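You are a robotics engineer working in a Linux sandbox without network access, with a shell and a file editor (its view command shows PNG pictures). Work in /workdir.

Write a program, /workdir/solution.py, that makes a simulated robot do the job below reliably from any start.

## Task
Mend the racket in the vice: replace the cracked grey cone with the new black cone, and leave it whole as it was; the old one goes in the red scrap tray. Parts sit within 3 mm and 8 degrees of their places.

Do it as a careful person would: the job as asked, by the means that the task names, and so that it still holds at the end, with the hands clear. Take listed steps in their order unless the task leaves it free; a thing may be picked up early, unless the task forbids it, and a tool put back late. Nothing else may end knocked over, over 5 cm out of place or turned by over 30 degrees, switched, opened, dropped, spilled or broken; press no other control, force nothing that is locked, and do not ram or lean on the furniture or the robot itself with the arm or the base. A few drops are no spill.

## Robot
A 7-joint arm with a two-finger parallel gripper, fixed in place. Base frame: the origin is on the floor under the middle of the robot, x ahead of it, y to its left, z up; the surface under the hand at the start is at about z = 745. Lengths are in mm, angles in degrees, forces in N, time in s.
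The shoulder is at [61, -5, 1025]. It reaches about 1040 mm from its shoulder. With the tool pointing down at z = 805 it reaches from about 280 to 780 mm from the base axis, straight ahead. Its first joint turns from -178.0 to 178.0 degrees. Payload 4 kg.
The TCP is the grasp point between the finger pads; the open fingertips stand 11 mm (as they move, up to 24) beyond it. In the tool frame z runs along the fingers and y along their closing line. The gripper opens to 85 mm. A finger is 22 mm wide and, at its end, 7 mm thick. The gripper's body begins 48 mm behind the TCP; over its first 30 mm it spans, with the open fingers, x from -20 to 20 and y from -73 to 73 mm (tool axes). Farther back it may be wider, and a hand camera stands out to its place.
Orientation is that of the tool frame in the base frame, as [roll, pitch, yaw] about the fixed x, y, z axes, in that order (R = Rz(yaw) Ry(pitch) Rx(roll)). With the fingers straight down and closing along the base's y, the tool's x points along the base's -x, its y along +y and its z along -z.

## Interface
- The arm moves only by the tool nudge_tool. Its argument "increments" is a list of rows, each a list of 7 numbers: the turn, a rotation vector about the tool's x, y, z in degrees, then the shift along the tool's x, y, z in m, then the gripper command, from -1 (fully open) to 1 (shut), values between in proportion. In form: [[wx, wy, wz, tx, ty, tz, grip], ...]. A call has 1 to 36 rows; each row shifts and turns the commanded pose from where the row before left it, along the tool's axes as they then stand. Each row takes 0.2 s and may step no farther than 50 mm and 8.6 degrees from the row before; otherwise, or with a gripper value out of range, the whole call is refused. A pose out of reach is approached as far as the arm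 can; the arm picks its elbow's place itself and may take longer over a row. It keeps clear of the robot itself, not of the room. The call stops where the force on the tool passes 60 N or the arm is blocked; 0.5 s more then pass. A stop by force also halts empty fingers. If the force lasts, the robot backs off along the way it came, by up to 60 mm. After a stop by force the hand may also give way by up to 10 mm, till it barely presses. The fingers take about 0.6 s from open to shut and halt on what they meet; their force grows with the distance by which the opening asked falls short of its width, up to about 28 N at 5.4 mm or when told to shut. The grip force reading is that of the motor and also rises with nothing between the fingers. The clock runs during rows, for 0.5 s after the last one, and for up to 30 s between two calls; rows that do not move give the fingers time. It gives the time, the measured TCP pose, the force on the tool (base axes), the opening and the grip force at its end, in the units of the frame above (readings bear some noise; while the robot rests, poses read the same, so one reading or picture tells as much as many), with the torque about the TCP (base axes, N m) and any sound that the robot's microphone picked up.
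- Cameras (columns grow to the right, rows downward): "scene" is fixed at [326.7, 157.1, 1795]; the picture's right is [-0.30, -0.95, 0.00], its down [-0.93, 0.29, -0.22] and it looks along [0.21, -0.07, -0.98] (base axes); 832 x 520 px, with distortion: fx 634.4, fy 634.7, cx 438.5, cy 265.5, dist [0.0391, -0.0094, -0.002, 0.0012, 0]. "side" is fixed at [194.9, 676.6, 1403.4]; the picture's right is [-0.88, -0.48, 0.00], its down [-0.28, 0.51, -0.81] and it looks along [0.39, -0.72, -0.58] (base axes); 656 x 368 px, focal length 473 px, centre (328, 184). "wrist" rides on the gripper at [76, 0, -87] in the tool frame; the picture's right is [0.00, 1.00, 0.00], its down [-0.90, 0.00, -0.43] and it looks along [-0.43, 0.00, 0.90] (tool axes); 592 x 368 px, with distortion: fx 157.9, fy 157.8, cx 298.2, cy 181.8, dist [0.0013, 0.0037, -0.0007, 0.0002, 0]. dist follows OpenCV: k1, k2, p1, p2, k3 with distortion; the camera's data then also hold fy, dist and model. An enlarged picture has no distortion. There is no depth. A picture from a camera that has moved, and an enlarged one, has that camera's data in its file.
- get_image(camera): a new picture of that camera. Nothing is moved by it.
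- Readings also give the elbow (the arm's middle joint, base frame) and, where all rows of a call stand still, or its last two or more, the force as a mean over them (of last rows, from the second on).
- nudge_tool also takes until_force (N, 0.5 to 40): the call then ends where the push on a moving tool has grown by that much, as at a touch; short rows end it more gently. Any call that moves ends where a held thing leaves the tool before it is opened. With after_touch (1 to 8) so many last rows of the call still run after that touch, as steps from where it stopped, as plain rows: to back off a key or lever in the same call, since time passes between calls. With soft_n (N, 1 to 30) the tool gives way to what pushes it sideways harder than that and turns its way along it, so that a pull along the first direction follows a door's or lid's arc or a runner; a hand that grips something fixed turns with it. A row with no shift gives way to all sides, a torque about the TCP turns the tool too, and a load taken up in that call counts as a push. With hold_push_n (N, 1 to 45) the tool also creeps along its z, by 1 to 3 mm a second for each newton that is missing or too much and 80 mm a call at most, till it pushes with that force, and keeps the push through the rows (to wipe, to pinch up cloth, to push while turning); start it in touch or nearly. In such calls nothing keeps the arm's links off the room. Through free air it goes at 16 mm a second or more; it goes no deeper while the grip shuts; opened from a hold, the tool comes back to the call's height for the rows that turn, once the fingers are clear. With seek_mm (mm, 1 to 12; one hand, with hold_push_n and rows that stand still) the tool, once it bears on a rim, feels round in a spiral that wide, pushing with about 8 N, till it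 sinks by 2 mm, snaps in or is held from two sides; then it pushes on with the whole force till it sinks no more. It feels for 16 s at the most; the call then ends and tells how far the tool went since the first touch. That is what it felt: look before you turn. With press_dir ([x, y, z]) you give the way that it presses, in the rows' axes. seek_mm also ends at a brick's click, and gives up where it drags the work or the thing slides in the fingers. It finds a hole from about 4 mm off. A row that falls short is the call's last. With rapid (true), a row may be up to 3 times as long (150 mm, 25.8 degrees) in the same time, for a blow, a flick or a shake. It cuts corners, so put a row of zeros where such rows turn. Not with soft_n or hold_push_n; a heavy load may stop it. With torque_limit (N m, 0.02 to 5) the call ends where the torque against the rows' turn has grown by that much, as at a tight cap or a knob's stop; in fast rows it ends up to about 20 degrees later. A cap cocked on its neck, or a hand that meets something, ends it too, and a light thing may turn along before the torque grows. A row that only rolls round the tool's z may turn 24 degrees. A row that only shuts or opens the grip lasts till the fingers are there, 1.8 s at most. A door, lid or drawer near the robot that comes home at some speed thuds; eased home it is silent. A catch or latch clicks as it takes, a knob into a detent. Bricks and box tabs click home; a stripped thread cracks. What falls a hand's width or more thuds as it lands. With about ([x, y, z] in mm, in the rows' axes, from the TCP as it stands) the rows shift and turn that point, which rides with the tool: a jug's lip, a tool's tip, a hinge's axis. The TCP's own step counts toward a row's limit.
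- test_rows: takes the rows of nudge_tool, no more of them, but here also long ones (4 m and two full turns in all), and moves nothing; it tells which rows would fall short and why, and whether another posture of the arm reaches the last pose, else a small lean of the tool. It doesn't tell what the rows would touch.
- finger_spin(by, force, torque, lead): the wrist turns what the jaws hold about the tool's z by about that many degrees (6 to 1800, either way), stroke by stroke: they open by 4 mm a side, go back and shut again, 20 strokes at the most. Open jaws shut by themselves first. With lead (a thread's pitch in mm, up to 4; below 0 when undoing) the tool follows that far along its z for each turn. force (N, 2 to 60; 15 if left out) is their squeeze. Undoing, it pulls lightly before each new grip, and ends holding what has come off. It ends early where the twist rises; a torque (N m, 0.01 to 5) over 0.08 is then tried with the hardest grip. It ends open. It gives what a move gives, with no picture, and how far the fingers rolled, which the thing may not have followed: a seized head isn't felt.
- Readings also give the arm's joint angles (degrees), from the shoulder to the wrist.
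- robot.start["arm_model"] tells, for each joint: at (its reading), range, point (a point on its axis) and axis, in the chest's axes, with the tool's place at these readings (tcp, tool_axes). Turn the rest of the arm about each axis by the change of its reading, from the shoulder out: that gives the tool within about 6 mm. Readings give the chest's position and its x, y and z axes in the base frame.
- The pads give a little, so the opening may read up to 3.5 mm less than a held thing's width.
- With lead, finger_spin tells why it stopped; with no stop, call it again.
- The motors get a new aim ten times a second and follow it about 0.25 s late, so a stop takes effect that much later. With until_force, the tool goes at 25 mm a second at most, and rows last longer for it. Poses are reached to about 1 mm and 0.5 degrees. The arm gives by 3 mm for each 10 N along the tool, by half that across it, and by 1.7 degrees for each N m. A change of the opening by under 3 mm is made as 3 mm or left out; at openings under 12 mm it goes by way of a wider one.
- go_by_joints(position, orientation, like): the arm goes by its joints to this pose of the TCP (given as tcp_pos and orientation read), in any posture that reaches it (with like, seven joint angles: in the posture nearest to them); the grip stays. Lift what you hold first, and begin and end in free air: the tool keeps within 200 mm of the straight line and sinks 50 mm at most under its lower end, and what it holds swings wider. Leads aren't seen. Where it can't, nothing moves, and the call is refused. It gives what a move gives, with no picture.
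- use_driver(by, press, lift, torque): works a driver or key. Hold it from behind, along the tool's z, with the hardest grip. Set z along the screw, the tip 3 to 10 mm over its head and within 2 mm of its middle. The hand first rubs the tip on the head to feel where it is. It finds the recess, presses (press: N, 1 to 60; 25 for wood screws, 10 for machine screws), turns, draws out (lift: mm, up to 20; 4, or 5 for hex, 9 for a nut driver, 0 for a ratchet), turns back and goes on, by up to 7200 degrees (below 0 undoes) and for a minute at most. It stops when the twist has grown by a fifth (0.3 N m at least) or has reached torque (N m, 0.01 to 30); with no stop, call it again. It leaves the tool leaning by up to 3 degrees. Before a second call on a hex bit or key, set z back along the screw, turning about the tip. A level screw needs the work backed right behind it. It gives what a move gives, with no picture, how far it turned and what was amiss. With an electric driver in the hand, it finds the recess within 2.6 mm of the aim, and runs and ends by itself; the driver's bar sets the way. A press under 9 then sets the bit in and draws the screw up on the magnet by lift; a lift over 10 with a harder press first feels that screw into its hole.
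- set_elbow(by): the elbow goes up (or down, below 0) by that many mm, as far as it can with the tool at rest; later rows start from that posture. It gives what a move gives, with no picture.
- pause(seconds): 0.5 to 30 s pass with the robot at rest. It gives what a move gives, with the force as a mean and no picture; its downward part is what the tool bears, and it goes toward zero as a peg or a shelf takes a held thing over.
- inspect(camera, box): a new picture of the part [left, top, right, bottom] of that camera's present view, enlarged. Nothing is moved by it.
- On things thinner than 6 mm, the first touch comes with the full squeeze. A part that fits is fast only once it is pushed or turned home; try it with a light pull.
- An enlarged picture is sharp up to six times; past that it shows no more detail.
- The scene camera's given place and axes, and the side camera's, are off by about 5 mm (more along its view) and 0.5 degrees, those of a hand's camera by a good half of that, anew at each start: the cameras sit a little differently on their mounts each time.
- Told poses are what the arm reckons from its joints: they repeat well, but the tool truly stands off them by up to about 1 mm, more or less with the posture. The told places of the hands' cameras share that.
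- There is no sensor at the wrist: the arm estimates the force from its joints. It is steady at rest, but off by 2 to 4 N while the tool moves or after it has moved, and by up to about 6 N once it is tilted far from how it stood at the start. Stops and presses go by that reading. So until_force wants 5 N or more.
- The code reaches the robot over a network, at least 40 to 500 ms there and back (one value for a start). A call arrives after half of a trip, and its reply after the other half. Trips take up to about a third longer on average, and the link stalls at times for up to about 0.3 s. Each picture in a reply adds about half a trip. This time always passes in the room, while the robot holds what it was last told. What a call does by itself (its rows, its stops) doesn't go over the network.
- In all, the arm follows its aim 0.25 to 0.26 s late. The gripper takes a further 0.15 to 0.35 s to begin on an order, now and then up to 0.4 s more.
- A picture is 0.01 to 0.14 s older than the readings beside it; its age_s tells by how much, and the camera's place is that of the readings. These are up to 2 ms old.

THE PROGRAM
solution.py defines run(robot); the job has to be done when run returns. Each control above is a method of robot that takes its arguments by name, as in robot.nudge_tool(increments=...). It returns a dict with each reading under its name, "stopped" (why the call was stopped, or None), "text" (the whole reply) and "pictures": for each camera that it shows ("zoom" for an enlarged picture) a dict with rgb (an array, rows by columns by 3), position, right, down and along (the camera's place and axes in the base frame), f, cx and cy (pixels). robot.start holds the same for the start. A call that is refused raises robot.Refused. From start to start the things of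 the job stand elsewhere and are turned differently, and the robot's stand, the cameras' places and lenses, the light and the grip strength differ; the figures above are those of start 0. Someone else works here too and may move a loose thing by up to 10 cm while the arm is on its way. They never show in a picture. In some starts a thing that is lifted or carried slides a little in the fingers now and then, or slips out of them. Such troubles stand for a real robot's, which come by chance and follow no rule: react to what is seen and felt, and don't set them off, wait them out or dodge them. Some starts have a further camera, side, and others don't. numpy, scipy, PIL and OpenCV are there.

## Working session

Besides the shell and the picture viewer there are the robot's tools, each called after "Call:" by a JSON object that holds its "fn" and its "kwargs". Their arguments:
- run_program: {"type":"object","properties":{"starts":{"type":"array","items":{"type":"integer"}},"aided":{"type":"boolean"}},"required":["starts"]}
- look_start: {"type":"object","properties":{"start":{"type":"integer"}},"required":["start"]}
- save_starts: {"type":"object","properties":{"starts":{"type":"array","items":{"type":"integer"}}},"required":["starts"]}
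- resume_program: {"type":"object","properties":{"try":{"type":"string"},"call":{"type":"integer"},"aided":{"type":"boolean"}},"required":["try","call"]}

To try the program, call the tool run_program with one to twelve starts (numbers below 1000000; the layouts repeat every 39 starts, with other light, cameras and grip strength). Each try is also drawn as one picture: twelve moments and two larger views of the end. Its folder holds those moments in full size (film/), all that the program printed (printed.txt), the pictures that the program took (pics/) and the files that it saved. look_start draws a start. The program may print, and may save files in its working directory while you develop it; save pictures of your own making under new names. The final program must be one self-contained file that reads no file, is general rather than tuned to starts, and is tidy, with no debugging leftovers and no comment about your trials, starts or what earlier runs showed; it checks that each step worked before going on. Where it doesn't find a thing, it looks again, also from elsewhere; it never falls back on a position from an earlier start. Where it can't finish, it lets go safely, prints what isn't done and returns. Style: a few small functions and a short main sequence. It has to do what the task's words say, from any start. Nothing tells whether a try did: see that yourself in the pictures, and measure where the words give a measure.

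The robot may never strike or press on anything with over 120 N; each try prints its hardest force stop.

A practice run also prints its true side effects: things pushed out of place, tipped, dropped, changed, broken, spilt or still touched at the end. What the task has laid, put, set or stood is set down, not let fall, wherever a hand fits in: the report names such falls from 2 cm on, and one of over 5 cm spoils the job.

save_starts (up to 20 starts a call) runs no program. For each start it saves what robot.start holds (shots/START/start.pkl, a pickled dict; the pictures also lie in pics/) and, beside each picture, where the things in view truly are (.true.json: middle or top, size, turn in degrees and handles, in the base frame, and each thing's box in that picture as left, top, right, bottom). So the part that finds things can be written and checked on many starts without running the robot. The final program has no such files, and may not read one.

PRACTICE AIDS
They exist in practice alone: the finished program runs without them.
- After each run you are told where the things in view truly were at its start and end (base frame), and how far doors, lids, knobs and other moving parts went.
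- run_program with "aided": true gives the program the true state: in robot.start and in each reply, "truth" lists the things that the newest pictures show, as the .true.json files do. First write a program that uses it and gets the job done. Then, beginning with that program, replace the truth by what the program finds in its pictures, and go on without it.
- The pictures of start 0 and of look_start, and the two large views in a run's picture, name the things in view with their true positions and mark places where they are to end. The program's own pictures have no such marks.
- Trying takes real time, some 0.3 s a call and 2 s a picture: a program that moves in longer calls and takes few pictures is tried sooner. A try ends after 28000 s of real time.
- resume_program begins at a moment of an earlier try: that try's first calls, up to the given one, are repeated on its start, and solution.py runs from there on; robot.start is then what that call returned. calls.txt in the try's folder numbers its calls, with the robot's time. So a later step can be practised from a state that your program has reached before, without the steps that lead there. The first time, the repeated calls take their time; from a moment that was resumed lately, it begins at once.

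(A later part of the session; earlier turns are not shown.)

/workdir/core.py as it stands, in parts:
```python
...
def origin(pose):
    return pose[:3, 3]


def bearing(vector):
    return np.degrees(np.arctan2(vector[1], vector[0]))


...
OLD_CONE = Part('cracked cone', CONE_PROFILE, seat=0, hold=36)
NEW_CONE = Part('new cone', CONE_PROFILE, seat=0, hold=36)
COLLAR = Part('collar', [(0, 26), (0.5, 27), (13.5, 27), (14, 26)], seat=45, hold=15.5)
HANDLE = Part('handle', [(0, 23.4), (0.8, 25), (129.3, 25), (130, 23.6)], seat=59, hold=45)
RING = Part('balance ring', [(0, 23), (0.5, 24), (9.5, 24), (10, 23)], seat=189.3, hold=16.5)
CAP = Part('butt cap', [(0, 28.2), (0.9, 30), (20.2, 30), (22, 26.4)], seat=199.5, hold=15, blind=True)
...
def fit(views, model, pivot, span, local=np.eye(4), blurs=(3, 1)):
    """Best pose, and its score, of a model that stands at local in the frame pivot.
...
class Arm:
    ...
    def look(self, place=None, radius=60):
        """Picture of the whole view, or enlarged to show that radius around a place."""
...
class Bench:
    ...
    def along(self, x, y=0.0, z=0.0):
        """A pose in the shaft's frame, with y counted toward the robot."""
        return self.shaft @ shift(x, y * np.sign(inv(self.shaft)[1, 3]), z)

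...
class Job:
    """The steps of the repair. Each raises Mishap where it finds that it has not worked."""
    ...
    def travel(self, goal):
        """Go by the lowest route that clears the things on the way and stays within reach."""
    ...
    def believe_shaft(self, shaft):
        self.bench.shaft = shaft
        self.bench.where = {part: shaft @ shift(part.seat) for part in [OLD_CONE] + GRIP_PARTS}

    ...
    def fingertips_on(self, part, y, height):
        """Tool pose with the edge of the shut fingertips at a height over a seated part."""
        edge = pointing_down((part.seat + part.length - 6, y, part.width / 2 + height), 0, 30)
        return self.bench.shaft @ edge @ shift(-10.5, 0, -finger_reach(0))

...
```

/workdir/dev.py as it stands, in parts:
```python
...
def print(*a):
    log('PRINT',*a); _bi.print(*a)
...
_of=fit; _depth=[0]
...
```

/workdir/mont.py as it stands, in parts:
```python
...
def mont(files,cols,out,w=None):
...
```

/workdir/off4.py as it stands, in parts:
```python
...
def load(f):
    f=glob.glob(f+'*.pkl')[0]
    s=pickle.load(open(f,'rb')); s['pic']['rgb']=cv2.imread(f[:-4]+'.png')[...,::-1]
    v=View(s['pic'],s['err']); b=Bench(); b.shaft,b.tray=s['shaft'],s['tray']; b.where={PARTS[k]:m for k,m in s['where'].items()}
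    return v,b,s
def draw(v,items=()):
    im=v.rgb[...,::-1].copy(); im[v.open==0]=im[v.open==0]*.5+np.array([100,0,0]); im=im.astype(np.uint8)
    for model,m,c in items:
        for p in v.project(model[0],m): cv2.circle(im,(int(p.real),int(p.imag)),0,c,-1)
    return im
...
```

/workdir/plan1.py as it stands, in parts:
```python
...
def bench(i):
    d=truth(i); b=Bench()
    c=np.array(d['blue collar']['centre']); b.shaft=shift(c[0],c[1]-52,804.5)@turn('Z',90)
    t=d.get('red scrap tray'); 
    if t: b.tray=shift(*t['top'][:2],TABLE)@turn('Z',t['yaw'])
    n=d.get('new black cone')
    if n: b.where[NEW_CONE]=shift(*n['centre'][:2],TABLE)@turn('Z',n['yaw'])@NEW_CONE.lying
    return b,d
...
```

```bash
cd /workdir; cat dev.py devx.py; ls runs; grep -n "line_up\|ROLL\|fit" runs/015_start57/log.txt | tail -150 | cut -c1-220
```

```text
# ======== development wrapper ========
import pickle as _pk, builtins as _bi, traceback as _tb, time as _tm
np.set_printoptions(precision=1,suppress=True,linewidth=200)
_LOG=open('log.txt','w')
def log(*a):
    _LOG.write(' '.join(str(x) for x in a)+'\n'); _LOG.flush()
def print(*a):
    log('PRINT',*a); _bi.print(*a)
_N=[0]; _J=[None]; _calls=[0]
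def _caller(k=2):
    import sys
    f=sys._getframe(k); out=[]
    while f and len(out)<3:
        n=f.f_code.co_name
        if n not in('move','place','_w','_move','<listcomp>','<genexpr>','persist'): out.append(n)
        f=f.f_back
    return '<'.join(out)
_om=Arm.move
def _move(self,goal,step=30,**g):
    r=_om(self,goal,step,**g); t=self.reading
    ex=[l for l in t['text'].split('\n') if not l.startswith(('clock','tcp_pos','orient','wrist_f','ft_t','opening','gripper_f','joint','elbow','chest','mean f'))]
    log(f"  mv {_caller():28s} t={t['clock']:.0f} c={coordinates(self.tool)} e={origin(self.tool-goal)} F={t['wrist_force']} op={t['opening']} j6,7={t['joint angles'][5:]}",(t['stopped'] or '')[:90],[e for e in ex if e!=t['stopped']] or '')
    return r
Arm.move=_move
_oj=Arm.set_jaws
def _jaws(self,o):
    _oj(self,o); log(f"  jaws {o:.0f} -> {self.opening} gf={self.reading['gripper_force']} F={self.reading['wrist_force']}")
Arm.set_jaws=_jaws
_ov=View.__init__
def _vi(self,picture,eye_error=np.zeros(3)):
    _ov(self,picture,eye_error); self.raw=picture; self.err=np.array(eye_error); self.name='start'
View.__init__=_vi
_ol=Arm.look
def _look(self,*a,**k):
    v=_ol(self,*a,**k); _N[0]+=1; v.name='%03d_%s'%(_N[0],_caller().split('<')[0])
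    cv2.imwrite(v.name+'.png',v.raw['rgb'][...,::-1]); b=_J[0].bench
    _pk.dump(dict(pic={k:x for k,x in v.raw.items() if k!='rgb'},tool=self.tool,err=v.err,args=a,shaft=b.shaft,tray=b.tray,where={p.name:m for p,m in b.where.items()}),open(v.name+'.pkl','wb'))
    log('  look',v.name); return v
Arm.look=_look
_of=fit; _depth=[0]
def _desc(m): return f"{origin(m)} h={bearing(m[:3,0]):.1f} p={np.degrees(np.arcsin(np.clip(m[2,0],-1,1))):.1f}"
def fit(views,model,pivot,span,local=np.eye(4),*a,**k):
    m,s=_of(views,model,pivot,span,local,*a,**k)
    if not _depth[0]: log(f'  fit {_caller():28s} {_desc(m)} score={s:.2f} d={origin(inv(pivot@local)@m)}')
    return m,s
_or=fit_resting
def fit_resting(view,*a):
    _depth[0]=1; m,s=_or(view,*a); _depth[0]=0
    log(f'  rest {_caller():28s} {_desc(m)} score={s:.2f}'); return m,s
_op=Job.persist
def _persist(self,step,*parts):
    log('==',step.__name__,*[p.name for p in parts],'cpu %.0f'%_tm.process_time()); return _op(self,step,*parts)
Job.persist=_persist
_oi=Job.__init__
def _ji(self,robot):
    _oi(self,robot); _J[0]=self
Job.__init__=_ji
_ob=Bench.best_spot
def _bs(self,part,grip,spots,enough):
    m,r=_ob(self,part,grip,spots,enough)
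    if m is not None: log(f'  spot {_caller():28s} {_desc(m)} room={r:.1f}')
    return m,r
Bench.best_spot=_bs
_run=run
def run(robot):
    try: _run(robot)
    except Exception:
        log(_tb.format_exc()); raise
    finally:
        log('exits',np.array(_J[0].exits).round(1).tolist(),'cpu %.0f'%_tm.process_time())

_osr=Job.inspect
def inspect(self,part):
    r=_osr(self,part); log('  ROLL',part.name.split()[-1],'%.1f'%r); return r
Job.inspect=inspect
_oin=Job.line_up
def line_up(self):
    _oin(self); log('  ROLL final')
    for part in [HANDLE,NEW_CONE,COLLAR,RING]:
        self.travel(self.bench.along(part.seat,0,45)@part.grip.tool); b=self.bench
        v=self.arm.look(origin(b.along(part.seat+min(part.length/2,40))),38)
        m,sc=_of([v],part.outline,b.along(part.seat),[3,2,2,23,0,0],np.eye(4),(2,1)); log('  ROLL %.1f'%bearing((inv(b.shaft)@m)[1:3,1]))
Job.line_up=line_up
002_start1
004_start0
005_start0
006_start0
007_start12
007_start16
007_start2
007_start22
007_start28
007_start7
008_start118
008_start159
008_start199
008_start244
008_start287
008_start329
008_start370
008_start411
008_start453
008_start495
008_start537
008_start577
009_start39
009_start75
010_start40
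010_start43
010_start48
010_start49
010_start50
010_start54
010_start58
010_start59
010_start63
010_start69
010_start70
010_start72
011_start105
011_start107
011_start108
011_start109
011_start110
011_start81
011_start83
011_start84
011_start85
011_start89
011_start91
011_start95
012_start39
012_start58
013_start39
013_start58
014_start39
014_start41
014_start47
014_start58
015_start51
015_start55
015_start57
015_start60
252:  ROLL collar -10.0
253:  mv line_up<line_up<_persist     t=361 c=[643.1 111.6 847.5 -89.9  29.9   0.1] e=[-0.8 -0.4 -0.4] F=[0.7, -0.1, 0.8] op=0.0 j6,7=[64.1, -65.8]  
254:  mv line_up<line_up<_persist     t=362 c=[644.5 111.7 844.3 -89.7  30.    0.4] e=[ 0.6 -0.3  4.9] F=[-0.5, -2.4, 7.0] op=0.0 j6,7=[63.6, -65.4]  
255:  mv line_up<line_up<_persist     t=363 c=[645.5 111.6 844.3 -89.8  30.    0.2] e=[-0.8 -0.4  4.9] F=[-2.3, -2.3, 8.7] op=0.0 j6,7=[64.0, -65.7]  
256:  mv line_up<line_up<_persist     t=365 c=[646.2 111.8 872.9 -89.9  29.8   0.1] e=[-0.1 -0.2  0. ] F=[1.8, -1.6, -1.3] op=0.0 j6,7=[67.1, -67.9]  
259:  fit inspect<inspect<line_up      [646.3 249.2 805.1] h=90.1 p=0.0 score=0.25 d=[-1.9 -0.3  1.5]
260:  ROLL ring -9.1
261:  mv line_up<line_up<_persist     t=370 c=[644.2 251.9 846.  -89.9  29.9   0.1] e=[ 0.1 -0.4 -0.4] F=[1.8, -0.2, 1.1] op=0.0 j6,7=[58.1, -77.6]  
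262:  mv line_up<line_up<_persist     t=371 c=[645.4 252.4 842.9 -89.7  30.    0.5] e=[1.3 0.1 5. ] F=[-0.4, -2.1, 7.4] op=0.0 j6,7=[57.5, -77.1]  
263:  mv line_up<line_up<_persist     t=372 c=[645.7 252.4 842.9 -89.7  30.    0.3] e=[-0.3  0.1  5. ] F=[-1.5, -1.7, 8.0] op=0.0 j6,7=[57.8, -77.2]  
264:  mv line_up<line_up<_persist     t=374 c=[646.1 252.5 871.8 -89.9  29.9   0.1] e=[0.1 0.2 0.4] F=[0.9, -0.5, -0.9] op=0.0 j6,7=[60.9, -79.7]  
267:  fit inspect<inspect<line_up      [646.4 120.2 804. ] h=90.1 p=0.0 score=0.37 d=[-0.5 -0.2  0.4]
268:  ROLL handle -7.7
269:  mv line_up<line_up<_persist     t=378 c=[644.9 242.1 847.  -90.1  30.1  -0.4] e=[0.6 0.1 0.1] F=[1.0, -0.5, 0.8] op=0.0 j6,7=[59.1, -76.9]  
270:  mv line_up<line_up<_persist     t=379 c=[646.3 242.  843.5 -90.   30.2   0.1] e=[ 2.  -0.   5.1] F=[2.3, -3.4, 6.4] op=0.0 j6,7=[58.3, -76.4]  
271:  mv line_up<line_up<_persist     t=380 c=[646.6 242.  843.5 -90.1  30.2  -0.2] e=[ 0.6 -0.   5.1] F=[-0.2, -2.8, 7.9] op=0.0 j6,7=[58.8, -76.6]  
272:  mv line_up<line_up<_persist     t=382 c=[646.  242.6 872.1 -90.1  30.1  -0.3] e=[-0.   0.6  0.2] F=[1.3, -1.0, -0.2] op=0.0 j6,7=[61.8, -78.9]  
275:  fit inspect<inspect<line_up      [646.4  59.9 805.4] h=90.1 p=0.0 score=0.41 d=[-1.9 -0.   1.8]
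276:  ROLL cone 3.2
279:  fit inspect<inspect<line_up      [646.  105.9 803.9] h=90.1 p=0.0 score=0.34 d=[-0.9  0.3  0.3]
280:  ROLL collar 9.2
281:  mv line_up<line_up<_persist     t=388 c=[648.5 111.5 847.6 -90.   30.1  -0.2] e=[ 0.1 -0.5 -0.3] F=[1.2, -1.3, 0.5] op=0.0 j6,7=[65.1, -66.5]  
282:  mv line_up<line_up<_persist     t=389 c=[649.5 112.3 844.5 -89.8  30.2   0.1] e=[1.1 0.3 5.1] F=[-0.4, -1.1, 8.4] op=0.0 j6,7=[64.6, -66.1]  
283:  mv line_up<line_up<_persist     t=390 c=[647.4 112.2 844.4 -89.9  30.2   0.1] e=[1.1 0.2 5. ] F=[0.6, -0.9, 7.6] op=0.0 j6,7=[64.2, -65.9]  
284:  mv line_up<line_up<_persist     t=392 c=[646.4 112.  873.2 -90.   30.1  -0.1] e=[ 0.1 -0.   0.3] F=[1.4, 0.2, -0.5] op=0.0 j6,7=[67.4, -68.1]  
287:  fit inspect<inspect<line_up      [646.2 249.  804.9] h=90.1 p=0.0 score=0.26 d=[-2.  -0.2  1.4]
288:  ROLL ring -6.9
289:  mv line_up<line_up<_persist     t=397 c=[644.5 251.6 845.5 -90.   30.1  -0.3] e=[-0.1 -0.7 -0.9] F=[0.4, -0.7, 2.1] op=0.0 j6,7=[58.4, -77.7]  
290:  mv line_up<line_up<_persist     t=398 c=[645.9 251.8 843.  -89.8  30.2   0.2] e=[ 1.3 -0.5  5.1] F=[0.5, -3.0, 7.7] op=0.0 j6,7=[57.8, -77.2]  
291:  mv line_up<line_up<_persist     t=399 c=[646.1 251.8 843.  -89.9  30.2   0. ] e=[ 0.1 -0.5  5.1] F=[-1.1, -2.8, 8.5] op=0.0 j6,7=[58.2, -77.3]  
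292:  mv line_up<line_up<_persist     t=401 c=[646.1 252.3 871.5 -89.8  29.9   0.3] e=[ 0.1 -0.   0.1] F=[-0.2, -1.4, -1.9] op=0.0 j6,7=[60.6, -79.6]  
295:  fit inspect<inspect<line_up      [646.5 127.8 804.5] h=90.1 p=0.0 score=0.38 d=[ 7.  -0.2  1. ]
296:PRINT line_up: the handle is not seen in its place
302:  fit inspect<inspect<line_up      [646.3 260.6 804.6] h=90.1 p=0.0 score=0.31 d=[-0.7 -0.3  1. ]
303:  ROLL cap 0.1
306:  fit inspect<inspect<line_up      [646.6 120.  804. ] h=90.1 p=0.0 score=0.35 d=[-0.8 -0.4  0.5]
307:  ROLL handle -9.8
308:  mv line_up<line_up<_persist     t=413 c=[644.3 241.6 846.1 -89.8  29.9   0. ] e=[ 0.4 -0.4 -0.8] F=[2.1, -0.7, 0.9] op=0.0 j6,7=[58.5, -76.7]  
309:  mv line_up<line_up<_persist     t=414 c=[645.9 241.6 843.3 -89.6  30.    0.6] e=[ 2.  -0.4  4.9] F=[1.0, -0.5, 9.1] op=0.0 j6,7=[57.7, -76.2]  
310:  mv line_up<line_up<_persist     t=416 c=[646.2 241.6 843.3 -89.7  30.    0.2] e=[ 0.2 -0.4  4.9] F=[-2.2, -1.3, 7.1] op=0.0 j6,7=[58.3, -76.5]  
311:  mv line_up<line_up<_persist     t=418 c=[645.9 241.7 872.4 -89.7  29.9   0.1] e=[-0.1 -0.3  0.5] F=[2.5, -0.4, -0.7] op=0.0 j6,7=[61.4, -78.8]  
314:  fit inspect<inspect<line_up      [646.4  60.3 805.3] h=90.1 p=0.0 score=0.41 d=[-1.5 -0.   1.7]
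315:  ROLL cone 3.1
318:  fit inspect<inspect<line_up      [646.3 105.4 804.3] h=90.1 p=0.0 score=0.35 d=[-1.4 -0.1  0.8]
319:  ROLL collar -5.7
320:  mv line_up<line_up<_persist     t=424 c=[644.8 112.2 847.6 -89.8  29.9  -0. ] e=[-0.1  0.2 -0.3] F=[1.5, -1.4, 1.5] op=0.0 j6,7=[64.3, -66.2]  
321:  mv line_up<line_up<_persist     t=425 c=[645.2 111.8 844.4 -89.6  30.    0.3] e=[ 0.3 -0.2  5. ] F=[-1.1, -3.5, 5.8] op=0.0 j6,7=[63.8, -65.8]  
322:  mv line_up<line_up<_persist     t=426 c=[645.4 111.8 844.4 -89.7  30.    0.2] e=[-0.9 -0.2  5. ] F=[-2.0, -3.5, 6.5] op=0.0 j6,7=[63.9, -65.8]  
323:  mv line_up<line_up<_persist     t=428 c=[646.1 111.7 872.4 -89.8  29.9   0.1] e=[-0.2 -0.3 -0.5] F=[2.2, -0.1, -1.7] op=0.0 j6,7=[67.1, -68.0]  
326:  fit inspect<inspect<line_up      [646.1 249.2 804.9] h=90.1 p=0.0 score=0.24 d=[-1.8 -0.1  1.3]
327:  ROLL ring -8.0
328:  mv line_up<line_up<_persist     t=432 c=[643.8 252.7 846.  -89.8  29.9   0. ] e=[-0.5  0.4 -0.4] F=[1.7, -0.5, 0.5] op=0.0 j6,7=[58.1, -77.8]  
329:  mv line_up<line_up<_persist     t=434 c=[644.7 252.3 843.2 -89.6  30.    0.3] e=[ 0.4 -0.   5.3] F=[0.3, -2.7, 6.0] op=0.0 j6,7=[57.6, -77.2]  
330:  mv line_up<line_up<_persist     t=435 c=[645.4 252.3 843.1 -89.7  30.   -0. ] e=[-0.6 -0.   5.2] F=[-1.1, -2.7, 7.6] op=0.0 j6,7=[58.1, -77.5]  
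331:  mv line_up<line_up<_persist     t=437 c=[645.9 252.4 871.8 -89.8  29.9   0.1] e=[-0.1  0.1  0.4] F=[-0.6, 0.7, -1.2] op=0.0 j6,7=[61.0, -79.8]  
334:  fit inspect<inspect<line_up      [646.7 127.8 805. ] h=90.1 p=0.0 score=0.35 d=[ 7.  -0.4  1.4]
335:PRINT line_up: the handle is not seen in its place
341:  fit inspect<inspect<line_up      [646.1 260.3 804.8] h=90.1 p=0.0 score=0.32 d=[-1.  -0.1  1.2]
342:  ROLL cap 0.9
345:  fit inspect<inspect<line_up      [646.6 120.1 804.1] h=90.1 p=0.0 score=0.36 d=[-0.7 -0.3  0.5]
346:  ROLL handle -8.5
347:  mv line_up<line_up<_persist     t=449 c=[644.2 242.8 847.  -89.8  29.9  -0. ] e=[0.  0.8 0.1] F=[0.6, -2.4, 1.0] op=0.0 j6,7=[58.5, -76.9]  
348:  mv line_up<line_up<_persist     t=450 c=[645.8 242.2 843.6 -90.1  30.4   0.3] e=[1.6 0.2 5.2] F=[1.1, -1.0, 7.2] op=0.0 j6,7=[57.6, -76.5]  
349:  mv line_up<line_up<_persist     t=452 c=[646.  242.2 843.6 -90.3  30.3   0. ] e=[-0.   0.2  5.2] F=[-1.5, -1.9, 7.7] op=0.0 j6,7=[58.0, -76.7]  
350:  mv line_up<line_up<_persist     t=454 c=[646.4 241.7 871.6 -90.4  30.2  -0.1] e=[ 0.4 -0.3 -0.3] F=[0.4, -1.2, -1.1] op=0.0 j6,7=[61.0, -79.0]  
353:  fit inspect<inspect<line_up      [646.4  60.2 805.4] h=90.1 p=0.0 score=0.40 d=[-1.6 -0.1  1.8]
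354:  ROLL cone 3.0
357:  fit inspect<inspect<line_up      [646.2 105.9 804.1] h=90.1 p=0.0 score=0.37 d=[-0.9  0.1  0.5]
358:  ROLL collar -8.2
359:  mv line_up<line_up<_persist     t=460 c=[644.1 112.1 847.3 -89.9  30.2  -0.1] e=[-0.2  0.1 -0.6] F=[1.6, -1.2, 0.9] op=0.0 j6,7=[64.4, -66.2]  
360:  mv line_up<line_up<_persist     t=461 c=[645.5 112.  844.3 -89.7  30.3   0.2] e=[ 1.2 -0.   4.9] F=[-0.3, -1.9, 7.7] op=0.0 j6,7=[63.8, -65.7]  
361:  mv line_up<line_up<_persist     t=462 c=[646.  111.9 844.5 -89.8  30.3  -0. ] e=[-0.3 -0.1  5.1] F=[-1.7, -2.2, 8.1] op=0.0 j6,7=[64.2, -65.9]  
362:  mv line_up<line_up<_persist     t=464 c=[645.8 112.3 872.8 -89.9  30.2  -0.1] e=[-0.5  0.3 -0.1] F=[1.5, -1.3, -1.4] op=0.0 j6,7=[67.2, -68.1]  
365:  fit inspect<inspect<line_up      [646.2 248.7 805.3] h=90.1 p=0.0 score=0.26 d=[-2.4 -0.1  1.7]
366:  ROLL ring -7.3
367:  mv line_up<line_up<_persist     t=468 c=[644.9 251.8 845.6 -90.   30.1  -0.3] e=[ 0.4 -0.5 -0.8] F=[0.6, -0.8, -0.5] op=0.0 j6,7=[58.4, -78.0]  
368:  mv line_up<line_up<_persist     t=470 c=[645.8 251.9 843.  -89.7  30.1   0.2] e=[ 1.3 -0.4  5.1] F=[-0.3, -1.7, 6.8] op=0.0 j6,7=[57.6, -77.4]  
369:  mv line_up<line_up<_persist     t=471 c=[646.1 251.9 843.  -89.8  30.2  -0.1] e=[ 0.1 -0.4  5.1] F=[-2.0, -2.1, 7.9] op=0.0 j6,7=[58.1, -77.6]  
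370:  mv line_up<line_up<_persist     t=473 c=[646.  251.9 871.4 -89.9  30.   -0.2] e=[-0.  -0.4  0. ] F=[0.9, -0.9, -1.7] op=0.0 j6,7=[61.1, -80.0]  
373:  fit inspect<inspect<line_up      [646.5 127.8 804.9] h=90.1 p=0.0 score=0.44 d=[ 7.  -0.2  1.3]
374:PRINT line_up: the handle is not seen in its place
380:  fit inspect<inspect<line_up      [646.  260.5 804.8] h=90.1 p=0.0 score=0.32 d=[-0.8 -0.   1.3]
381:  ROLL cap 0.8
384:  fit inspect<inspect<line_up      [646.5 120.4 803.8] h=90.1 p=0.0 score=0.41 d=[-0.4 -0.2  0.3]
385:  ROLL handle -11.8
386:  mv line_up<line_up<_persist     t=486 c=[643.2 242.2 846.9 -90.   30.   -0.1] e=[-0.3  0.2  0. ] F=[0.8, -1.3, 0.8] op=0.0 j6,7=[58.3, -77.0]  
387:  mv line_up<line_up<_persist     t=487 c=[645.2 242.  843.6 -89.8  30.1   0.4] e=[ 1.7 -0.   5.2] F=[0.3, 0.0, 7.2] op=0.0 j6,7=[57.6, -76.4]  
388:  mv line_up<line_up<_persist     t=488 c=[645.6 242.  843.6 -89.9  30.1   0. ] e=[-0.4 -0.   5.2] F=[-1.9, -1.0, 9.1] op=0.0 j6,7=[58.3, -76.8]  
389:  mv line_up<line_up<_persist     t=490 c=[646.2 241.6 871.9 -90.   30.    0. ] e=[ 0.2 -0.4  0. ] F=[0.9, -1.5, 0.3] op=0.0 j6,7=[61.2, -79.1]  
392:  fit inspect<inspect<line_up      [646.6  60.1 805.5] h=90.1 p=0.0 score=0.41 d=[-1.7 -0.2  1.9]
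393:  ROLL cone 3.1
396:  fit inspect<inspect<line_up      [646.  105.8 803.9] h=90.1 p=0.0 score=0.39 d=[-1.   0.3  0.3]
397:  ROLL collar -5.7
398:  mv line_up<line_up<_persist     t=496 c=[644.7 112.2 847.7 -90.   30.   -0.1] e=[-0.2  0.2 -0.2] F=[-0.7, -1.7, 1.4] op=0.0 j6,7=[64.2, -66.5]  
399:  mv line_up<line_up<_persist     t=497 c=[645.9 111.9 844.4 -89.7  30.1   0.4] e=[ 1.  -0.1  5. ] F=[1.4, -0.8, 6.1] op=0.0 j6,7=[63.5, -65.9]  
400:  mv line_up<line_up<_persist     t=498 c=[646.4 111.9 844.4 -89.8  30.1   0.2] e=[ 0.1 -0.1  5. ] F=[-0.5, -2.0, 7.1] op=0.0 j6,7=[63.8, -66.1]  
401:  mv line_up<line_up<_persist     t=500 c=[646.  111.9 873.1 -90.   30.   -0. ] e=[-0.3 -0.1  0.2] F=[2.2, -1.0, -1.9] op=0.0 j6,7=[67.0, -68.4]  
404:  fit inspect<inspect<line_up      [646.1 249.  805.1] h=90.1 p=0.0 score=0.24 d=[-2.1 -0.1  1.5]
405:  ROLL ring -8.3
406:  mv line_up<line_up<_persist     t=505 c=[644.3 252.6 846.  -90.   30.   -0.1] e=[ 0.   0.3 -0.4] F=[0.9, -1.8, 0.8] op=0.0 j6,7=[58.0, -78.1]  
407:  mv line_up<line_up<_persist     t=506 c=[644.9 252.6 843.2 -89.8  30.1   0.2] e=[0.6 0.3 5.3] F=[-2.1, -3.2, 7.0] op=0.0 j6,7=[57.6, -77.6]  
408:  mv line_up<line_up<_persist     t=507 c=[645.3 252.5 843.1 -89.8  30.2  -0. ] e=[-0.7  0.2  5.2] F=[-3.1, -3.0, 8.3] op=0.0 j6,7=[57.9, -77.6]  
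409:  mv line_up<line_up<_persist     t=509 c=[645.8 251.9 871.9 -90.   30.    0. ] e=[-0.2 -0.4  0.5] F=[1.3, -2.4, -0.8] op=0.0 j6,7=[60.8, -80.0]  
412:  fit inspect<inspect<line_up      [646.7 127.8 805.1] h=90.1 p=0.0 score=0.36 d=[ 7.  -0.5  1.5]
413:PRINT line_up: the handle is not seen in its place
419:  fit inspect<inspect<line_up      [646.  260.6 804.6] h=90.1 p=0.0 score=0.33 d=[-0.7 -0.   1. ]
420:  ROLL cap 0.6
423:  fit inspect<inspect<line_up      [646.6 120.6 803.9] h=90.1 p=0.0 score=0.36 d=[-0.1 -0.4  0.4]
424:  ROLL handle -9.1
425:  mv line_up<line_up<_persist     t=522 c=[644.3 242.3 846.5 -90.   30.   -0.1] e=[ 0.3  0.3 -0.4] F=[1.0, -0.9, 1.4] op=0.0 j6,7=[58.3, -77.1]  
426:  mv line_up<line_up<_persist     t=523 c=[645.6 241.3 843.6 -89.8  30.1   0.3] e=[ 1.6 -0.7  5.2] F=[0.0, -1.4, 6.7] op=0.0 j6,7=[57.7, -76.6]  
427:  mv line_up<line_up<_persist     t=524 c=[645.8 241.3 843.6 -89.9  30.1   0.1] e=[-0.2 -0.7  5.2] F=[-2.1, -1.7, 9.5] op=0.0 j6,7=[58.1, -76.7]  
428:  mv line_up<line_up<_persist     t=526 c=[646.5 242.1 871.5 -90.   30.    0. ] e=[ 0.5  0.1 -0.4] F=[1.0, -0.2, -1.5] op=0.0 j6,7=[61.1, -79.2]  
431:  fit inspect<inspect<line_up      [646.3  60.6 804.7] h=90.1 p=0.0 score=0.40 d=[-1.2  0.   1.1]
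432:  ROLL cone 3.2
435:  fit inspect<inspect<line_up      [646.3 105.8 804. ] h=90.1 p=0.0 score=0.34 d=[-1.  -0.   0.5]
436:  ROLL collar -11.9
437:  mv line_up<line_up<_persist     t=532 c=[643.6 111.9 847.1 -90.   30.   -0.1] e=[ 0.2 -0.1 -0.8] F=[1.8, -1.3, 1.8] op=0.0 j6,7=[64.0, -66.4]  
438:  mv line_up<line_up<_persist     t=533 c=[645.2 111.3 844.4 -89.8  30.    0.4] e=[ 1.8 -0.7  5. ] F=[0.9, -0.7, 6.1] op=0.0 j6,7=[63.3, -65.9]  
439:  mv line_up<line_up<_persist     t=534 c=[646.7 111.9 844.3 -89.9  30.    0.2] e=[ 0.4 -0.1  4.9] F=[-1.9, -2.2, 8.1] op=0.0 j6,7=[63.8, -66.3]  
440:  mv line_up<line_up<_persist     t=537 c=[646.5 112.  872.9 -90.   30.   -0. ] e=[ 0.2 -0.   0. ] F=[1.9, -1.3, 0.1] op=0.0 j6,7=[67.0, -68.5]  
443:  fit inspect<inspect<line_up      [646.2 249.4 804.6] h=90.1 p=0.0 score=0.24 d=[-1.7 -0.2  1.1]
444:  ROLL ring -9.0
445:  mv line_up<line_up<_persist     t=541 c=[644.  253.1 846.  -89.7  29.9   0.4] e=[-0.1  0.8 -0.4] F=[1.8, -1.1, 1.5] op=0.0 j6,7=[57.4, -77.8]  
446:  mv line_up<line_up<_persist     t=542 c=[644.1 253.  843.5 -89.4  30.2   0.7] e=[-0.   0.7  5.6] F=[-0.4, -1.2, 10.4] op=0.0 j6,7=[56.9, -77.1]  
447:  mv line_up<line_up<_persist     t=543 c=[645.1 252.7 843.4 -89.5  30.2   0.4] e=[-0.9  0.4  5.5] F=[-2.1, -1.9, 10.5] op=0.0 j6,7=[57.5, -77.3]  
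448:  mv line_up<line_up<_persist     t=546 c=[645.6 252.7 869.7 -89.8  29.9   0.2] e=[-0.4  0.4 -1.7] F=[1.5, -0.7, 0.5] op=0.0 j6,7=[60.4, -79.9]  
451:  fit inspect<inspect<line_up      [646.6 120.1 804. ] h=90.1 p=0.0 score=0.39 d=[-0.6 -0.3  0.5]
452:  ROLL handle -7.3
453:  mv line_up<line_up<_persist     t=550 c=[644.7 242.  847.2 -89.8  29.9   0.2] e=[ 0.3 -0.   0.3] F=[1.2, -0.8, -1.0] op=0.0 j6,7=[58.2, -77.1]  
454:  mv line_up<line_up<_persist     t=552 c=[645.7 242.2 843.4 -89.7  30.    0.5] e=[1.3 0.2 5. ] F=[-0.6, -2.6, 7.6] op=0.0 j6,7=[57.5, -76.6]  
455:  mv line_up<line_up<_persist     t=553 c=[645.9 242.2 843.4 -89.7  30.    0.3] e=[-0.1  0.2  5. ] F=[-1.6, -3.2, 8.6] op=0.0 j6,7=[57.8, -76.7]  
456:  mv line_up<line_up<_persist     t=555 c=[646.3 242.6 872.4 -89.8  29.9   0.3] e=[0.3 0.6 0.5] F=[-0.9, -0.4, -0.8] op=0.0 j6,7=[60.9, -79.1]  
459:  fit inspect<inspect<line_up      [646.3  60.  805.5] h=90.1 p=0.0 score=0.41 d=[-1.8  0.   1.9]
460:  ROLL cone 3.2
463:  fit inspect<inspect<line_up      [646.2 105.9 804.3] h=90.1 p=0.0 score=0.39 d=[-0.9  0.1  0.7]
464:  ROLL collar -7.2
465:  mv line_up<line_up<_persist     t=561 c=[644.3 112.3 847.5 -89.8  29.9   0.2] e=[-0.3  0.3 -0.4] F=[0.3, 0.0, -0.5] op=0.0 j6,7=[63.8, -66.3]  
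466:  mv line_up<line_up<_persist     t=562 c=[645.4 112.  844.3 -89.8  30.2   0.2] e=[ 0.8 -0.   4.9] F=[0.2, -1.3, 6.4] op=0.0 j6,7=[63.7, -66.0]  
467:  mv line_up<line_up<_persist     t=563 c=[646.  111.9 844.4 -89.8  30.2  -0. ] e=[-0.3 -0.1  5. ] F=[-1.8, -0.6, 7.1] op=0.0 j6,7=[64.0, -66.2]  
468:  mv line_up<line_up<_persist     t=566 c=[645.8 112.2 873.1 -89.9  30.1  -0.1] e=[-0.5  0.2  0.2] F=[2.6, 0.4, -2.3] op=0.0 j6,7=[67.1, -68.4]  
471:  fit inspect<inspect<line_up      [646.2 248.8 805.4] h=90.1 p=0.0 score=0.25 d=[-2.3 -0.1  1.8]
472:  ROLL ring -9.3
473:  mv line_up<line_up<_persist     t=572 c=[643.9 252.2 846.6 -89.9  30.1  -0.2] e=[-0.2 -0.1  0.2] F=[0.2, -2.2, -0.7] op=0.0 j6,7=[58.2, -78.0]  
474:  mv line_up<line_up<_persist     t=573 c=[645.6 252.1 843.  -89.7  30.2   0.3] e=[ 1.5 -0.2  5.1] F=[1.2, -1.4, 7.0] op=0.0 j6,7=[57.3, -77.4]  
475:  mv line_up<line_up<_persist     t=574 c=[646.  252.1 843.  -89.8  30.3  -0. ] e=[-0.  -0.2  5.1] F=[-1.7, -1.7, 7.5] op=0.0 j6,7=[57.9, -77.6]  
476:  mv line_up<line_up<_persist     t=576 c=[645.6 252.1 871.4 -89.9  30.1  -0.1] e=[-0.4 -0.2  0. ] F=[0.4, -0.9, -0.3] op=0.0 j6,7=[60.9, -80.0]  
479:  fit inspect<inspect<line_up      [646.4 127.8 805. ] h=90.1 p=0.0 score=0.42 d=[ 7.  -0.1  1.4]
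480:PRINT line_up: the handle is not seen in its place
483:PRINT Stopped: the handle is not seen in its place. Not done: line_up
```

```bash
cd /workdir; cat t8.py; cat off4.py; cat stat1.py; cat mont.py
```

```text
from off4 import *
import sys
ims=[]
for d in sorted(sum((glob.glob('runs/'+a+'_*') for a in sys.argv[1:]),[])):
    fs=sorted(glob.glob(d+'/*view_racket.png'))
    if len(fs)<6: continue
    out=[]
    for tag,ff in (('start',fs[:3]),('end',fs[-3:])):
        L=[load(f[:-4]) for f in ff]; b=load(fs[-1][:-4])[1]; views=[l[0] for l in L]; o=[]
        for part in [NEW_CONE]+GRIP_PARTS:
            near = min(views, key=lambda view: norm(origin(view.pose - b.along(part.seat - 90))))
            m,sc=fit([near],part.outline,b.along(part.seat),[4,1.5,2,23,0,0],blurs=(2,1))
            r=inv(b.shaft)@m; o.append('%4.0f(%.2f)'%(np.degrees(np.arctan2(r[2,1],r[1,1])),sc))
        out.append(' '.join(o))
    print(d[5:].ljust(14),' | '.join(out))
    ims.append(views[2].rgb[40:330,200:400,::-1].astype(np.uint8))
mont(ims[:24],8,'v/m.png',200)
from core import *
import pickle,glob,time
from mont import mont
np.set_printoptions(precision=1,suppress=True,linewidth=200)
PARTS={p.name:p for p in [OLD_CONE,NEW_CONE]+GRIP_PARTS}
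def load(f):
    f=glob.glob(f+'*.pkl')[0]
    s=pickle.load(open(f,'rb')); s['pic']['rgb']=cv2.imread(f[:-4]+'.png')[...,::-1]
    v=View(s['pic'],s['err']); b=Bench(); b.shaft,b.tray=s['shaft'],s['tray']; b.where={PARTS[k]:m for k,m in s['where'].items()}
    return v,b,s
def draw(v,items=()):
    im=v.rgb[...,::-1].copy(); im[v.open==0]=im[v.open==0]*.5+np.array([100,0,0]); im=im.astype(np.uint8)
    for model,m,c in items:
        for p in v.project(model[0],m): cv2.circle(im,(int(p.real),int(p.imag)),0,c,-1)
    return im
if __name__=='__main__':
    ims=[]
    v,b,s=load('runs/011_start89/023'); v.hide(b.things(OLD_CONE)); ims.append(draw(v,[(OLD_CONE.outline,b.where[OLD_CONE],(0,255,0))]))
    for d in ('011_start91','010_start43'):
        L=open(f'runs/{d}/log.txt').read().split('== ')[3]; print('\n'.join(l[:120] for l in L.split('\n') if ' mv ' not in l))
    for f in ('runs/011_start91/008','runs/011_start91/009','runs/011_start91/010','runs/010_start43/008','runs/010_start43/009'):
        v,b,s=load(f); v.hide(b.things(NEW_CONE)); ims.append(draw(v))
    mont(ims,2,'v/m.png',592)
import re,glob,sys,numpy as np
from plan1 import truth
np.set_printoptions(precision=1,suppress=True,linewidth=200)
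for d in sorted(glob.glob('runs/'+sys.argv[1]+'_*')):
    st=int(d.split('start')[1]); T=truth(st%39); L=open(d+'/log.txt').read()
    out=[]
    for sec in L.split('== ')[1:]:
        head=sec.split('\n')[0]
        r=[(np.array(m[0].split(),float),float(m[1]),float(m[2])) for m in re.findall(r'rest see_part<confirm\S*\s+\[([^\]]*)\] h=(\S+) p=\S+ score=(\S+)',sec)]
        if 'new cone' in head and r:
            p,h,s=r[0]; c=p[:2]+22.5*np.array([np.cos(np.radians(h)),np.sin(np.radians(h))]); out.append(c-T['new black cone']['centre'][:2])
    sl=[(np.array(m[1].split(),float),float(m[0])) for m in re.findall(r'fit measure_grip.*p=(\S+) score=\S+ d=\[([^\]]*)\]',L)]
    print(st,np.array(out).ravel(),'max slide',max(abs(s[0]).max() for s in sl),'max pitch',max(abs(s[1]) for s in sl),'enter',L.count('mv enter'),'prints',L.count('PRINT')-1,'heard',set(re.findall(r'heard: ([^\']*)',L)))
import sys,cv2,numpy as np
def mont(files,cols,out,w=None):
    ims=[cv2.imread(f) if isinstance(f,str) else f for f in files]
    if w: ims=[cv2.resize(i,(w,int(i.shape[0]*w/i.shape[1])),interpolation=cv2.INTER_AREA if w<i.shape[1] else cv2.INTER_CUBIC) for i in ims]
    H=max(i.shape[0] for i in ims);W=max(i.shape[1] for i in ims)
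    rows=(len(ims)+cols-1)//cols
    M=np.zeros((rows*H,cols*W,3),np.uint8)
    for k,i in enumerate(ims):
        M[k//cols*H:k//cols*H+i.shape[0],k%cols*W:k%cols*W+i.shape[1]]=i
    cv2.imwrite(out,M)
if __name__=='__main__':
    mont(sys.argv[4:],int(sys.argv[2]),sys.argv[1],int(sys.argv[3]) or None)
```

```bash
cd /workdir; for s in 55 60; do grep -n "ROLL\|look\|PRINT" runs/015_start$s/log.txt | tail -22 | tr '\n' ' '; echo; done; ls runs/015_start55 | head -20; ls runs/015_start55/pics | tail -5; tail -5 runs/015_start55/calls.txt
```

```text
282:  look 042_inspect 284:  ROLL collar -7.8 290:  look 043_inspect 292:  ROLL ring -8.6 298:  look 044_inspect 300:  ROLL handle -3.2 302:  look 045_inspect 304:  ROLL cone 3.3 306:  look 046_inspect 308:  ROLL collar -4.2 310:  look 047_inspect 312:  ROLL ring -3.9 313:  ROLL final 315:  look 048_line_up 316:  ROLL -3.6 318:  look 049_line_up 319:  ROLL 3.2 321:  look 050_line_up 322:  ROLL -3.2 324:  look 051_line_up 325:  ROLL -8.0 326:PRINT The racket is mended and the cracked cone is in the tray. 
408:  look 065_inspect 410:  ROLL collar -9.2 416:  look 066_inspect 418:  ROLL ring -3.9 420:  look 067_inspect 422:  ROLL handle -2.0 424:  look 068_inspect 426:  ROLL cone 3.1 428:  look 069_inspect 430:  ROLL collar -0.7 432:  look 070_inspect 434:  ROLL ring -4.1 435:  ROLL final 437:  look 071_line_up 438:  ROLL -6.9 440:  look 072_line_up 441:  ROLL 3.6 443:  look 073_line_up 444:  ROLL -0.5 446:  look 074_line_up 447:  ROLL -4.2 448:PRINT The racket is mended and the cracked cone is in the tray. 
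001_survey.pkl
001_survey.png
002_calibrate.pkl
002_calibrate.png
003_view_racket.pkl
003_view_racket.png
004_view_racket.pkl
004_view_racket.png
005_view_racket.pkl
005_view_racket.png
006_survey.pkl
006_survey.png
007_see_tray.pkl
007_see_tray.png
008_survey.pkl
008_survey.png
009_see_part.pkl
009_see_part.png
010_see_part.pkl
010_see_part.png
268_zoom.png
270_zoom.json
270_zoom.png
273_zoom.json
273_zoom.png
231 355.2 s inspect
232 356.1 s nudge_tool
233 356.1 s inspect
234 357.8 s nudge_tool
235 357.9 s inspect
```

```bash
cd /workdir; cat > t9.py <<'E'
from off4 import *
ims=[]
for f,part in (('runs/015_start55/047',RING),('runs/015_start55/051',RING),('runs/015_start60/067',HANDLE),('runs/015_start60/071',HANDLE)):
    v,b,s=load(f)
    m,sc=fit([v],part.outline,b.along(part.seat),[3,2,2,23,0,0],blurs=(2,1))
    r=inv(b.shaft)@m; print(f,bearing(r[1:3,1]),origin(r),sc)
    raw=s['pic']['rgb'][...,::-1].copy()
    g=(255*(raw/255.)**0.6).astype(np.uint8)
    ims+=[g,draw(v,[(part.outline,m,(0,255,0))])]
mont(ims,2,'v/m.png',700)
E
python3 t9.py
```

```text
runs/015_start55/047 -3.7572741862300334 [189.5  -0.2  -0.7] 0.20830403621167523
runs/015_start55/051 -7.982751728286905 [190.2  -0.2  -0.7] 0.2706058627660414
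runs/015_start60/067 -1.9490225997861288 [59.4  0.3 -0. ] 0.42877324226653724
runs/015_start60/071 -6.862620959135947 [58.8 -0.1  1.2] 0.31291446035805465
```

View /workdir/v/m.png

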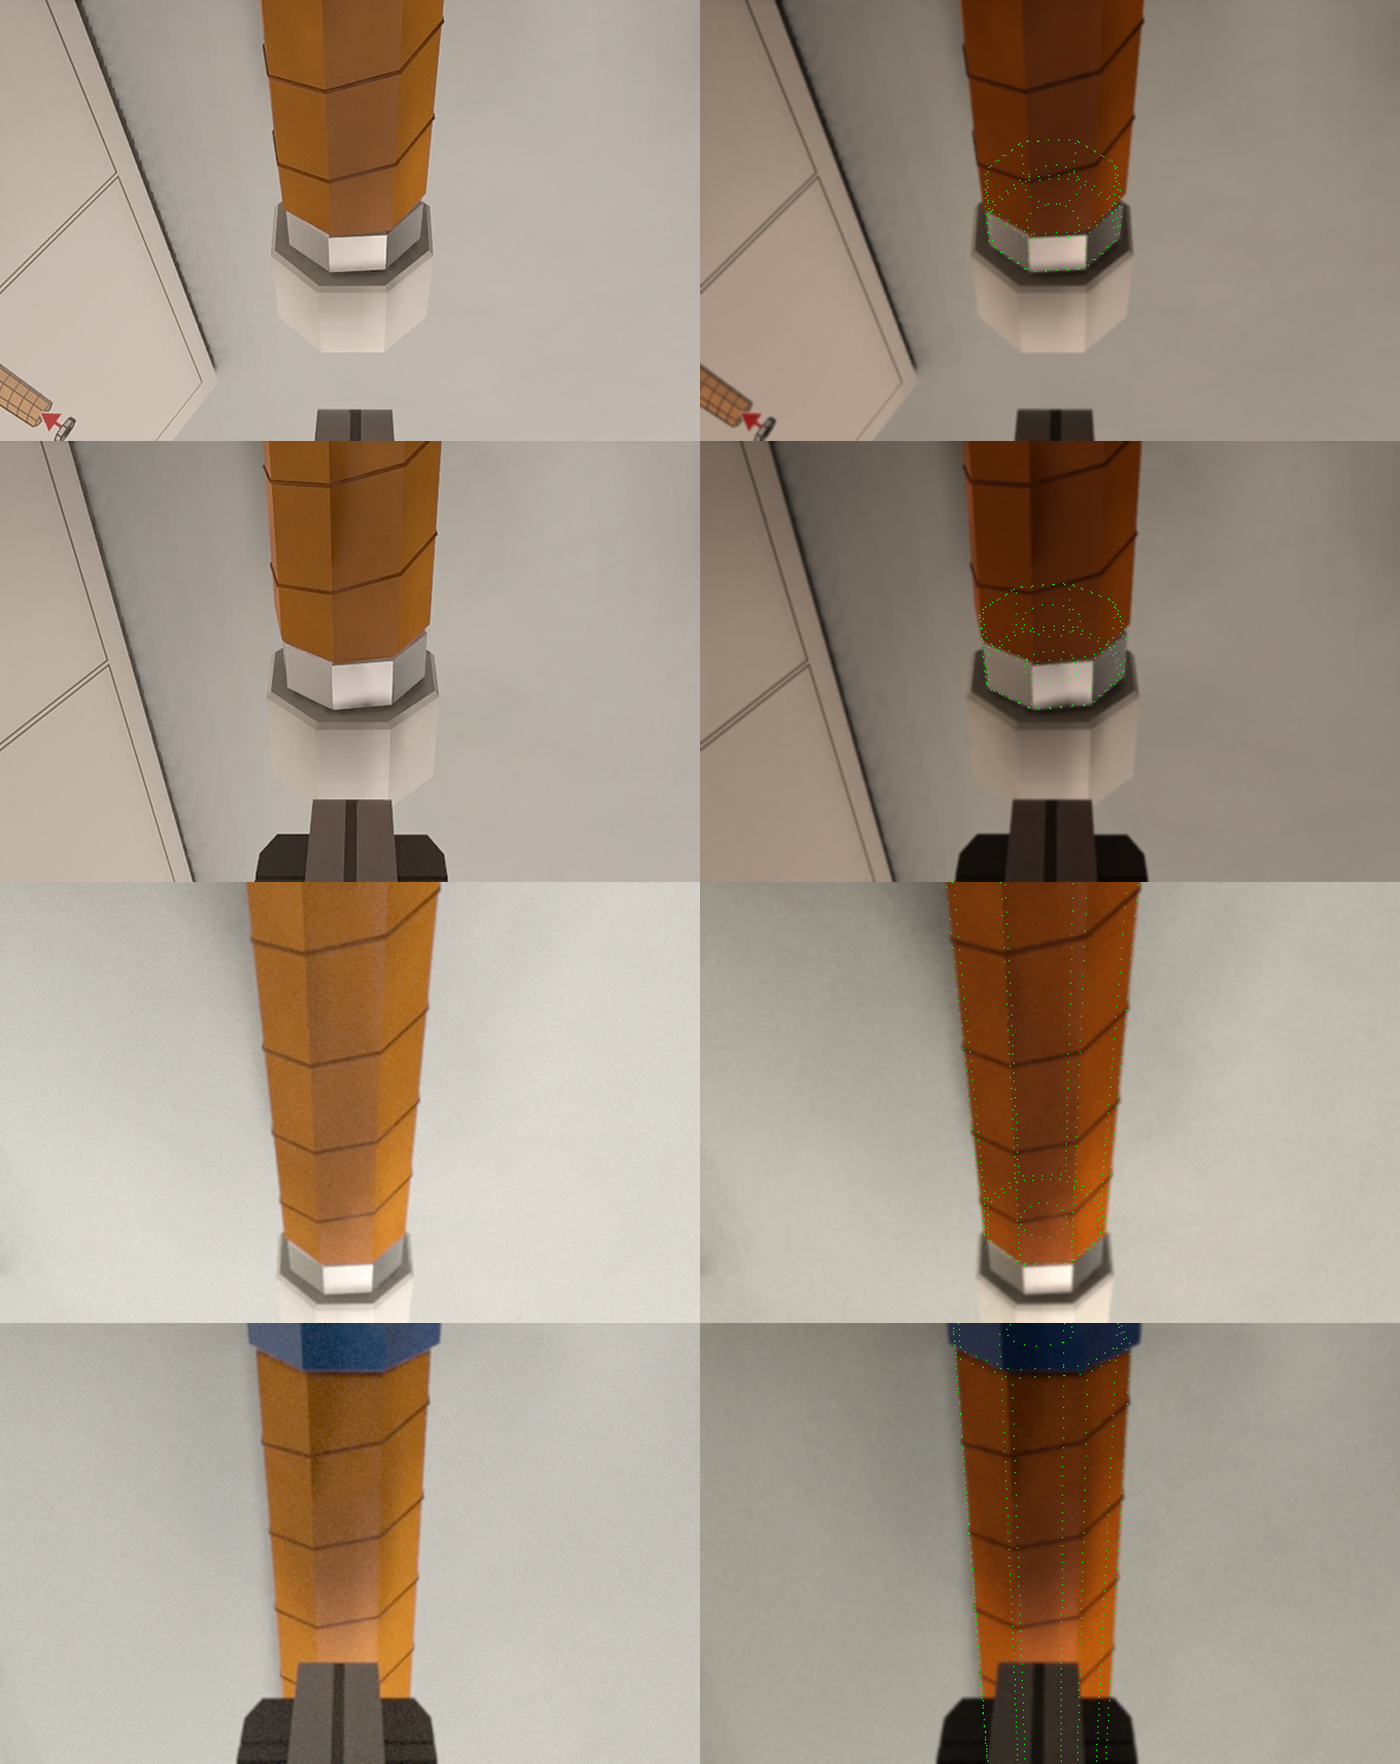

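```bash
cd /workdir; python3 - <<'E'
import pickle,numpy as np
s=pickle.load(open('runs/015_start55/047_inspect.pkl','rb'))
open('state55.py','w').write('\n_STATE=dict(shaft=np.array(%r),tray=np.array(%r),err=np.array(%r))\n'%(s['shaft'].tolist(),s['tray'].tolist(),s['err'].tolist()))
E
cat > devx.py <<'E'

def resumed(robot):
    job=Job(robot); job.believe_shaft(_STATE['shaft']); job.bench.tray=_STATE['tray']; job.arm.eye_error=_STATE['err']
    job.bench.where[NEW_CONE]=job.bench.where.pop(OLD_CONE); job.arm.jaws=1.0
    return job
def rolls(job,parts):
    b=job.bench; view=job.arm.look(origin(b.along(np.mean([p.seat+max(p.length/2,p.length-20) for p in parts]))),40); out=[]
    for part in parts:
        m,sc=_of([view],part.outline,b.along(part.seat),[2,2,2,23,0,0],np.eye(4),(2,1)); out.append(bearing((inv(b.shaft)@m)[1:3,1]))
    return np.array(out)
def run(robot):
    job=resumed(robot)
    for k in range(7):
        job.travel(job.fingertips_on(RING,0,30)); a=rolls(job,[HANDLE,RING,CAP])
        job.travel(job.fingertips_on(COLLAR,0,30)); b=rolls(job,[NEW_CONE,COLLAR])
        print('t=%.0f'%job.arm.reading['clock'],'cone,collar',b,'handle,ring,cap',a)
        if k>1: robot.pause(seconds=30)
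E
cat core.py dev.py state55.py devx.py > solution.py; grep -n inspect runs/015_start55/calls.txt | tail -8; sed -n 220,228p runs/015_start55/calls.txt
```

```text
221:221 347.6 s inspect
223:223 349.6 s inspect
225:225 350.5 s inspect
227:227 352.2 s inspect
229:229 353.8 s inspect
231:231 355.2 s inspect
233:233 356.1 s inspect
235:235 357.9 s inspect
220 347.5 s nudge_tool
221 347.6 s inspect
222 349.5 s nudge_tool
223 349.6 s inspect
224 350.4 s nudge_tool
225 350.5 s inspect
226 352.2 s nudge_tool
227 352.2 s inspect
228 353.7 s nudge_tool
```

Call:
{"fn": "resume_program", "kwargs": {"try": "015_start55", "call": 226}}

```text
start 55: the program crashed; ended at 352 s after 0 calls; force stops 0; side effects: none; picture: runs/016_start55/film.png
truly, at the start (base frame, mm): new black cone middle [460.0, -85.0, 758.0], turned 58.0 degrees; blue collar middle [646.0, 62.0, 804.0], turned -90.0 degrees; orange racket handle middle [646.0, 135.0, 804.0], turned 90.0 degrees; balance ring middle [646.0, 205.0, 804.0], turned -90.0 degrees; white butt cap middle [646.0, 221.0, 805.0], turned -90.0 degrees; cracked grey cone middle [646.0, 33.0, 804.0], turned -90.0 degrees; red scrap tray top [523.0, 161.0, 749.0], turned -76.0 degrees; red scrap tray middle [523.0, 161.0, 759.0], turned -76.0 degrees; handle leaflet middle [805.0, 149.0, 878.0], turned -86.0 degrees
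truly, at the end (base frame, mm): new black cone middle [646.0, 33.0, 804.0], turned -180.0 degrees; blue collar middle [646.0, 62.0, 804.0], turned 0.0 degrees; orange racket handle middle [646.0, 134.0, 804.0], turned 0.0 degrees; balance ring middle [646.0, 204.0, 804.0], turned 0.0 degrees; white butt cap middle [646.0, 221.0, 805.0], turned -1.0 degrees; cracked grey cone middle [524.0, 159.0, 761.0], turned 180.0 degrees; red scrap tray top [523.0, 161.0, 749.0], turned -76.0 degrees; handle leaflet middle [805.0, 149.0, 878.0], turned -86.0 degrees; red scrap tray middle [523.0, 161.0, 759.0], turned -76.0 degrees
Traceback (most recent call last):
  File "solution.py", line 1029, in run
    job=resumed(robot)
  File "solution.py", line 1020, in resumed
    job=Job(robot); job.believe_shaft(_STATE['shaft']); job.bench.tray=_STATE['tray']; job.arm.eye_error=_STATE['err']
  File "solution.py", line 1001, in _ji
    _oi(self,robot); _J[0]=self
    ~~~^^^^^^^^^^^^
  File "solution.py", line 570, in __init__
    self.arm, self.bench = Arm(robot), Bench()
                           ~~~^^^^^^^
  File "solution.py", line 400, in __init__
    self.camera = View(robot.start['pictures']['wrist'])
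                       ~~~~~~~~~~~~~~~~~~~~~~~^^^^^^^^^
KeyError: 'wrist'
```

```bash
cd /workdir; sed -i "s/^    job=Job(robot); job.believe/    robot.start=dict(robot.start,pictures=robot.get_image(camera='wrist')['pictures']); job=Job(robot); job.believe/" devx.py; cat core.py dev.py state55.py devx.py > solution.py
```

```text
(no output)
```

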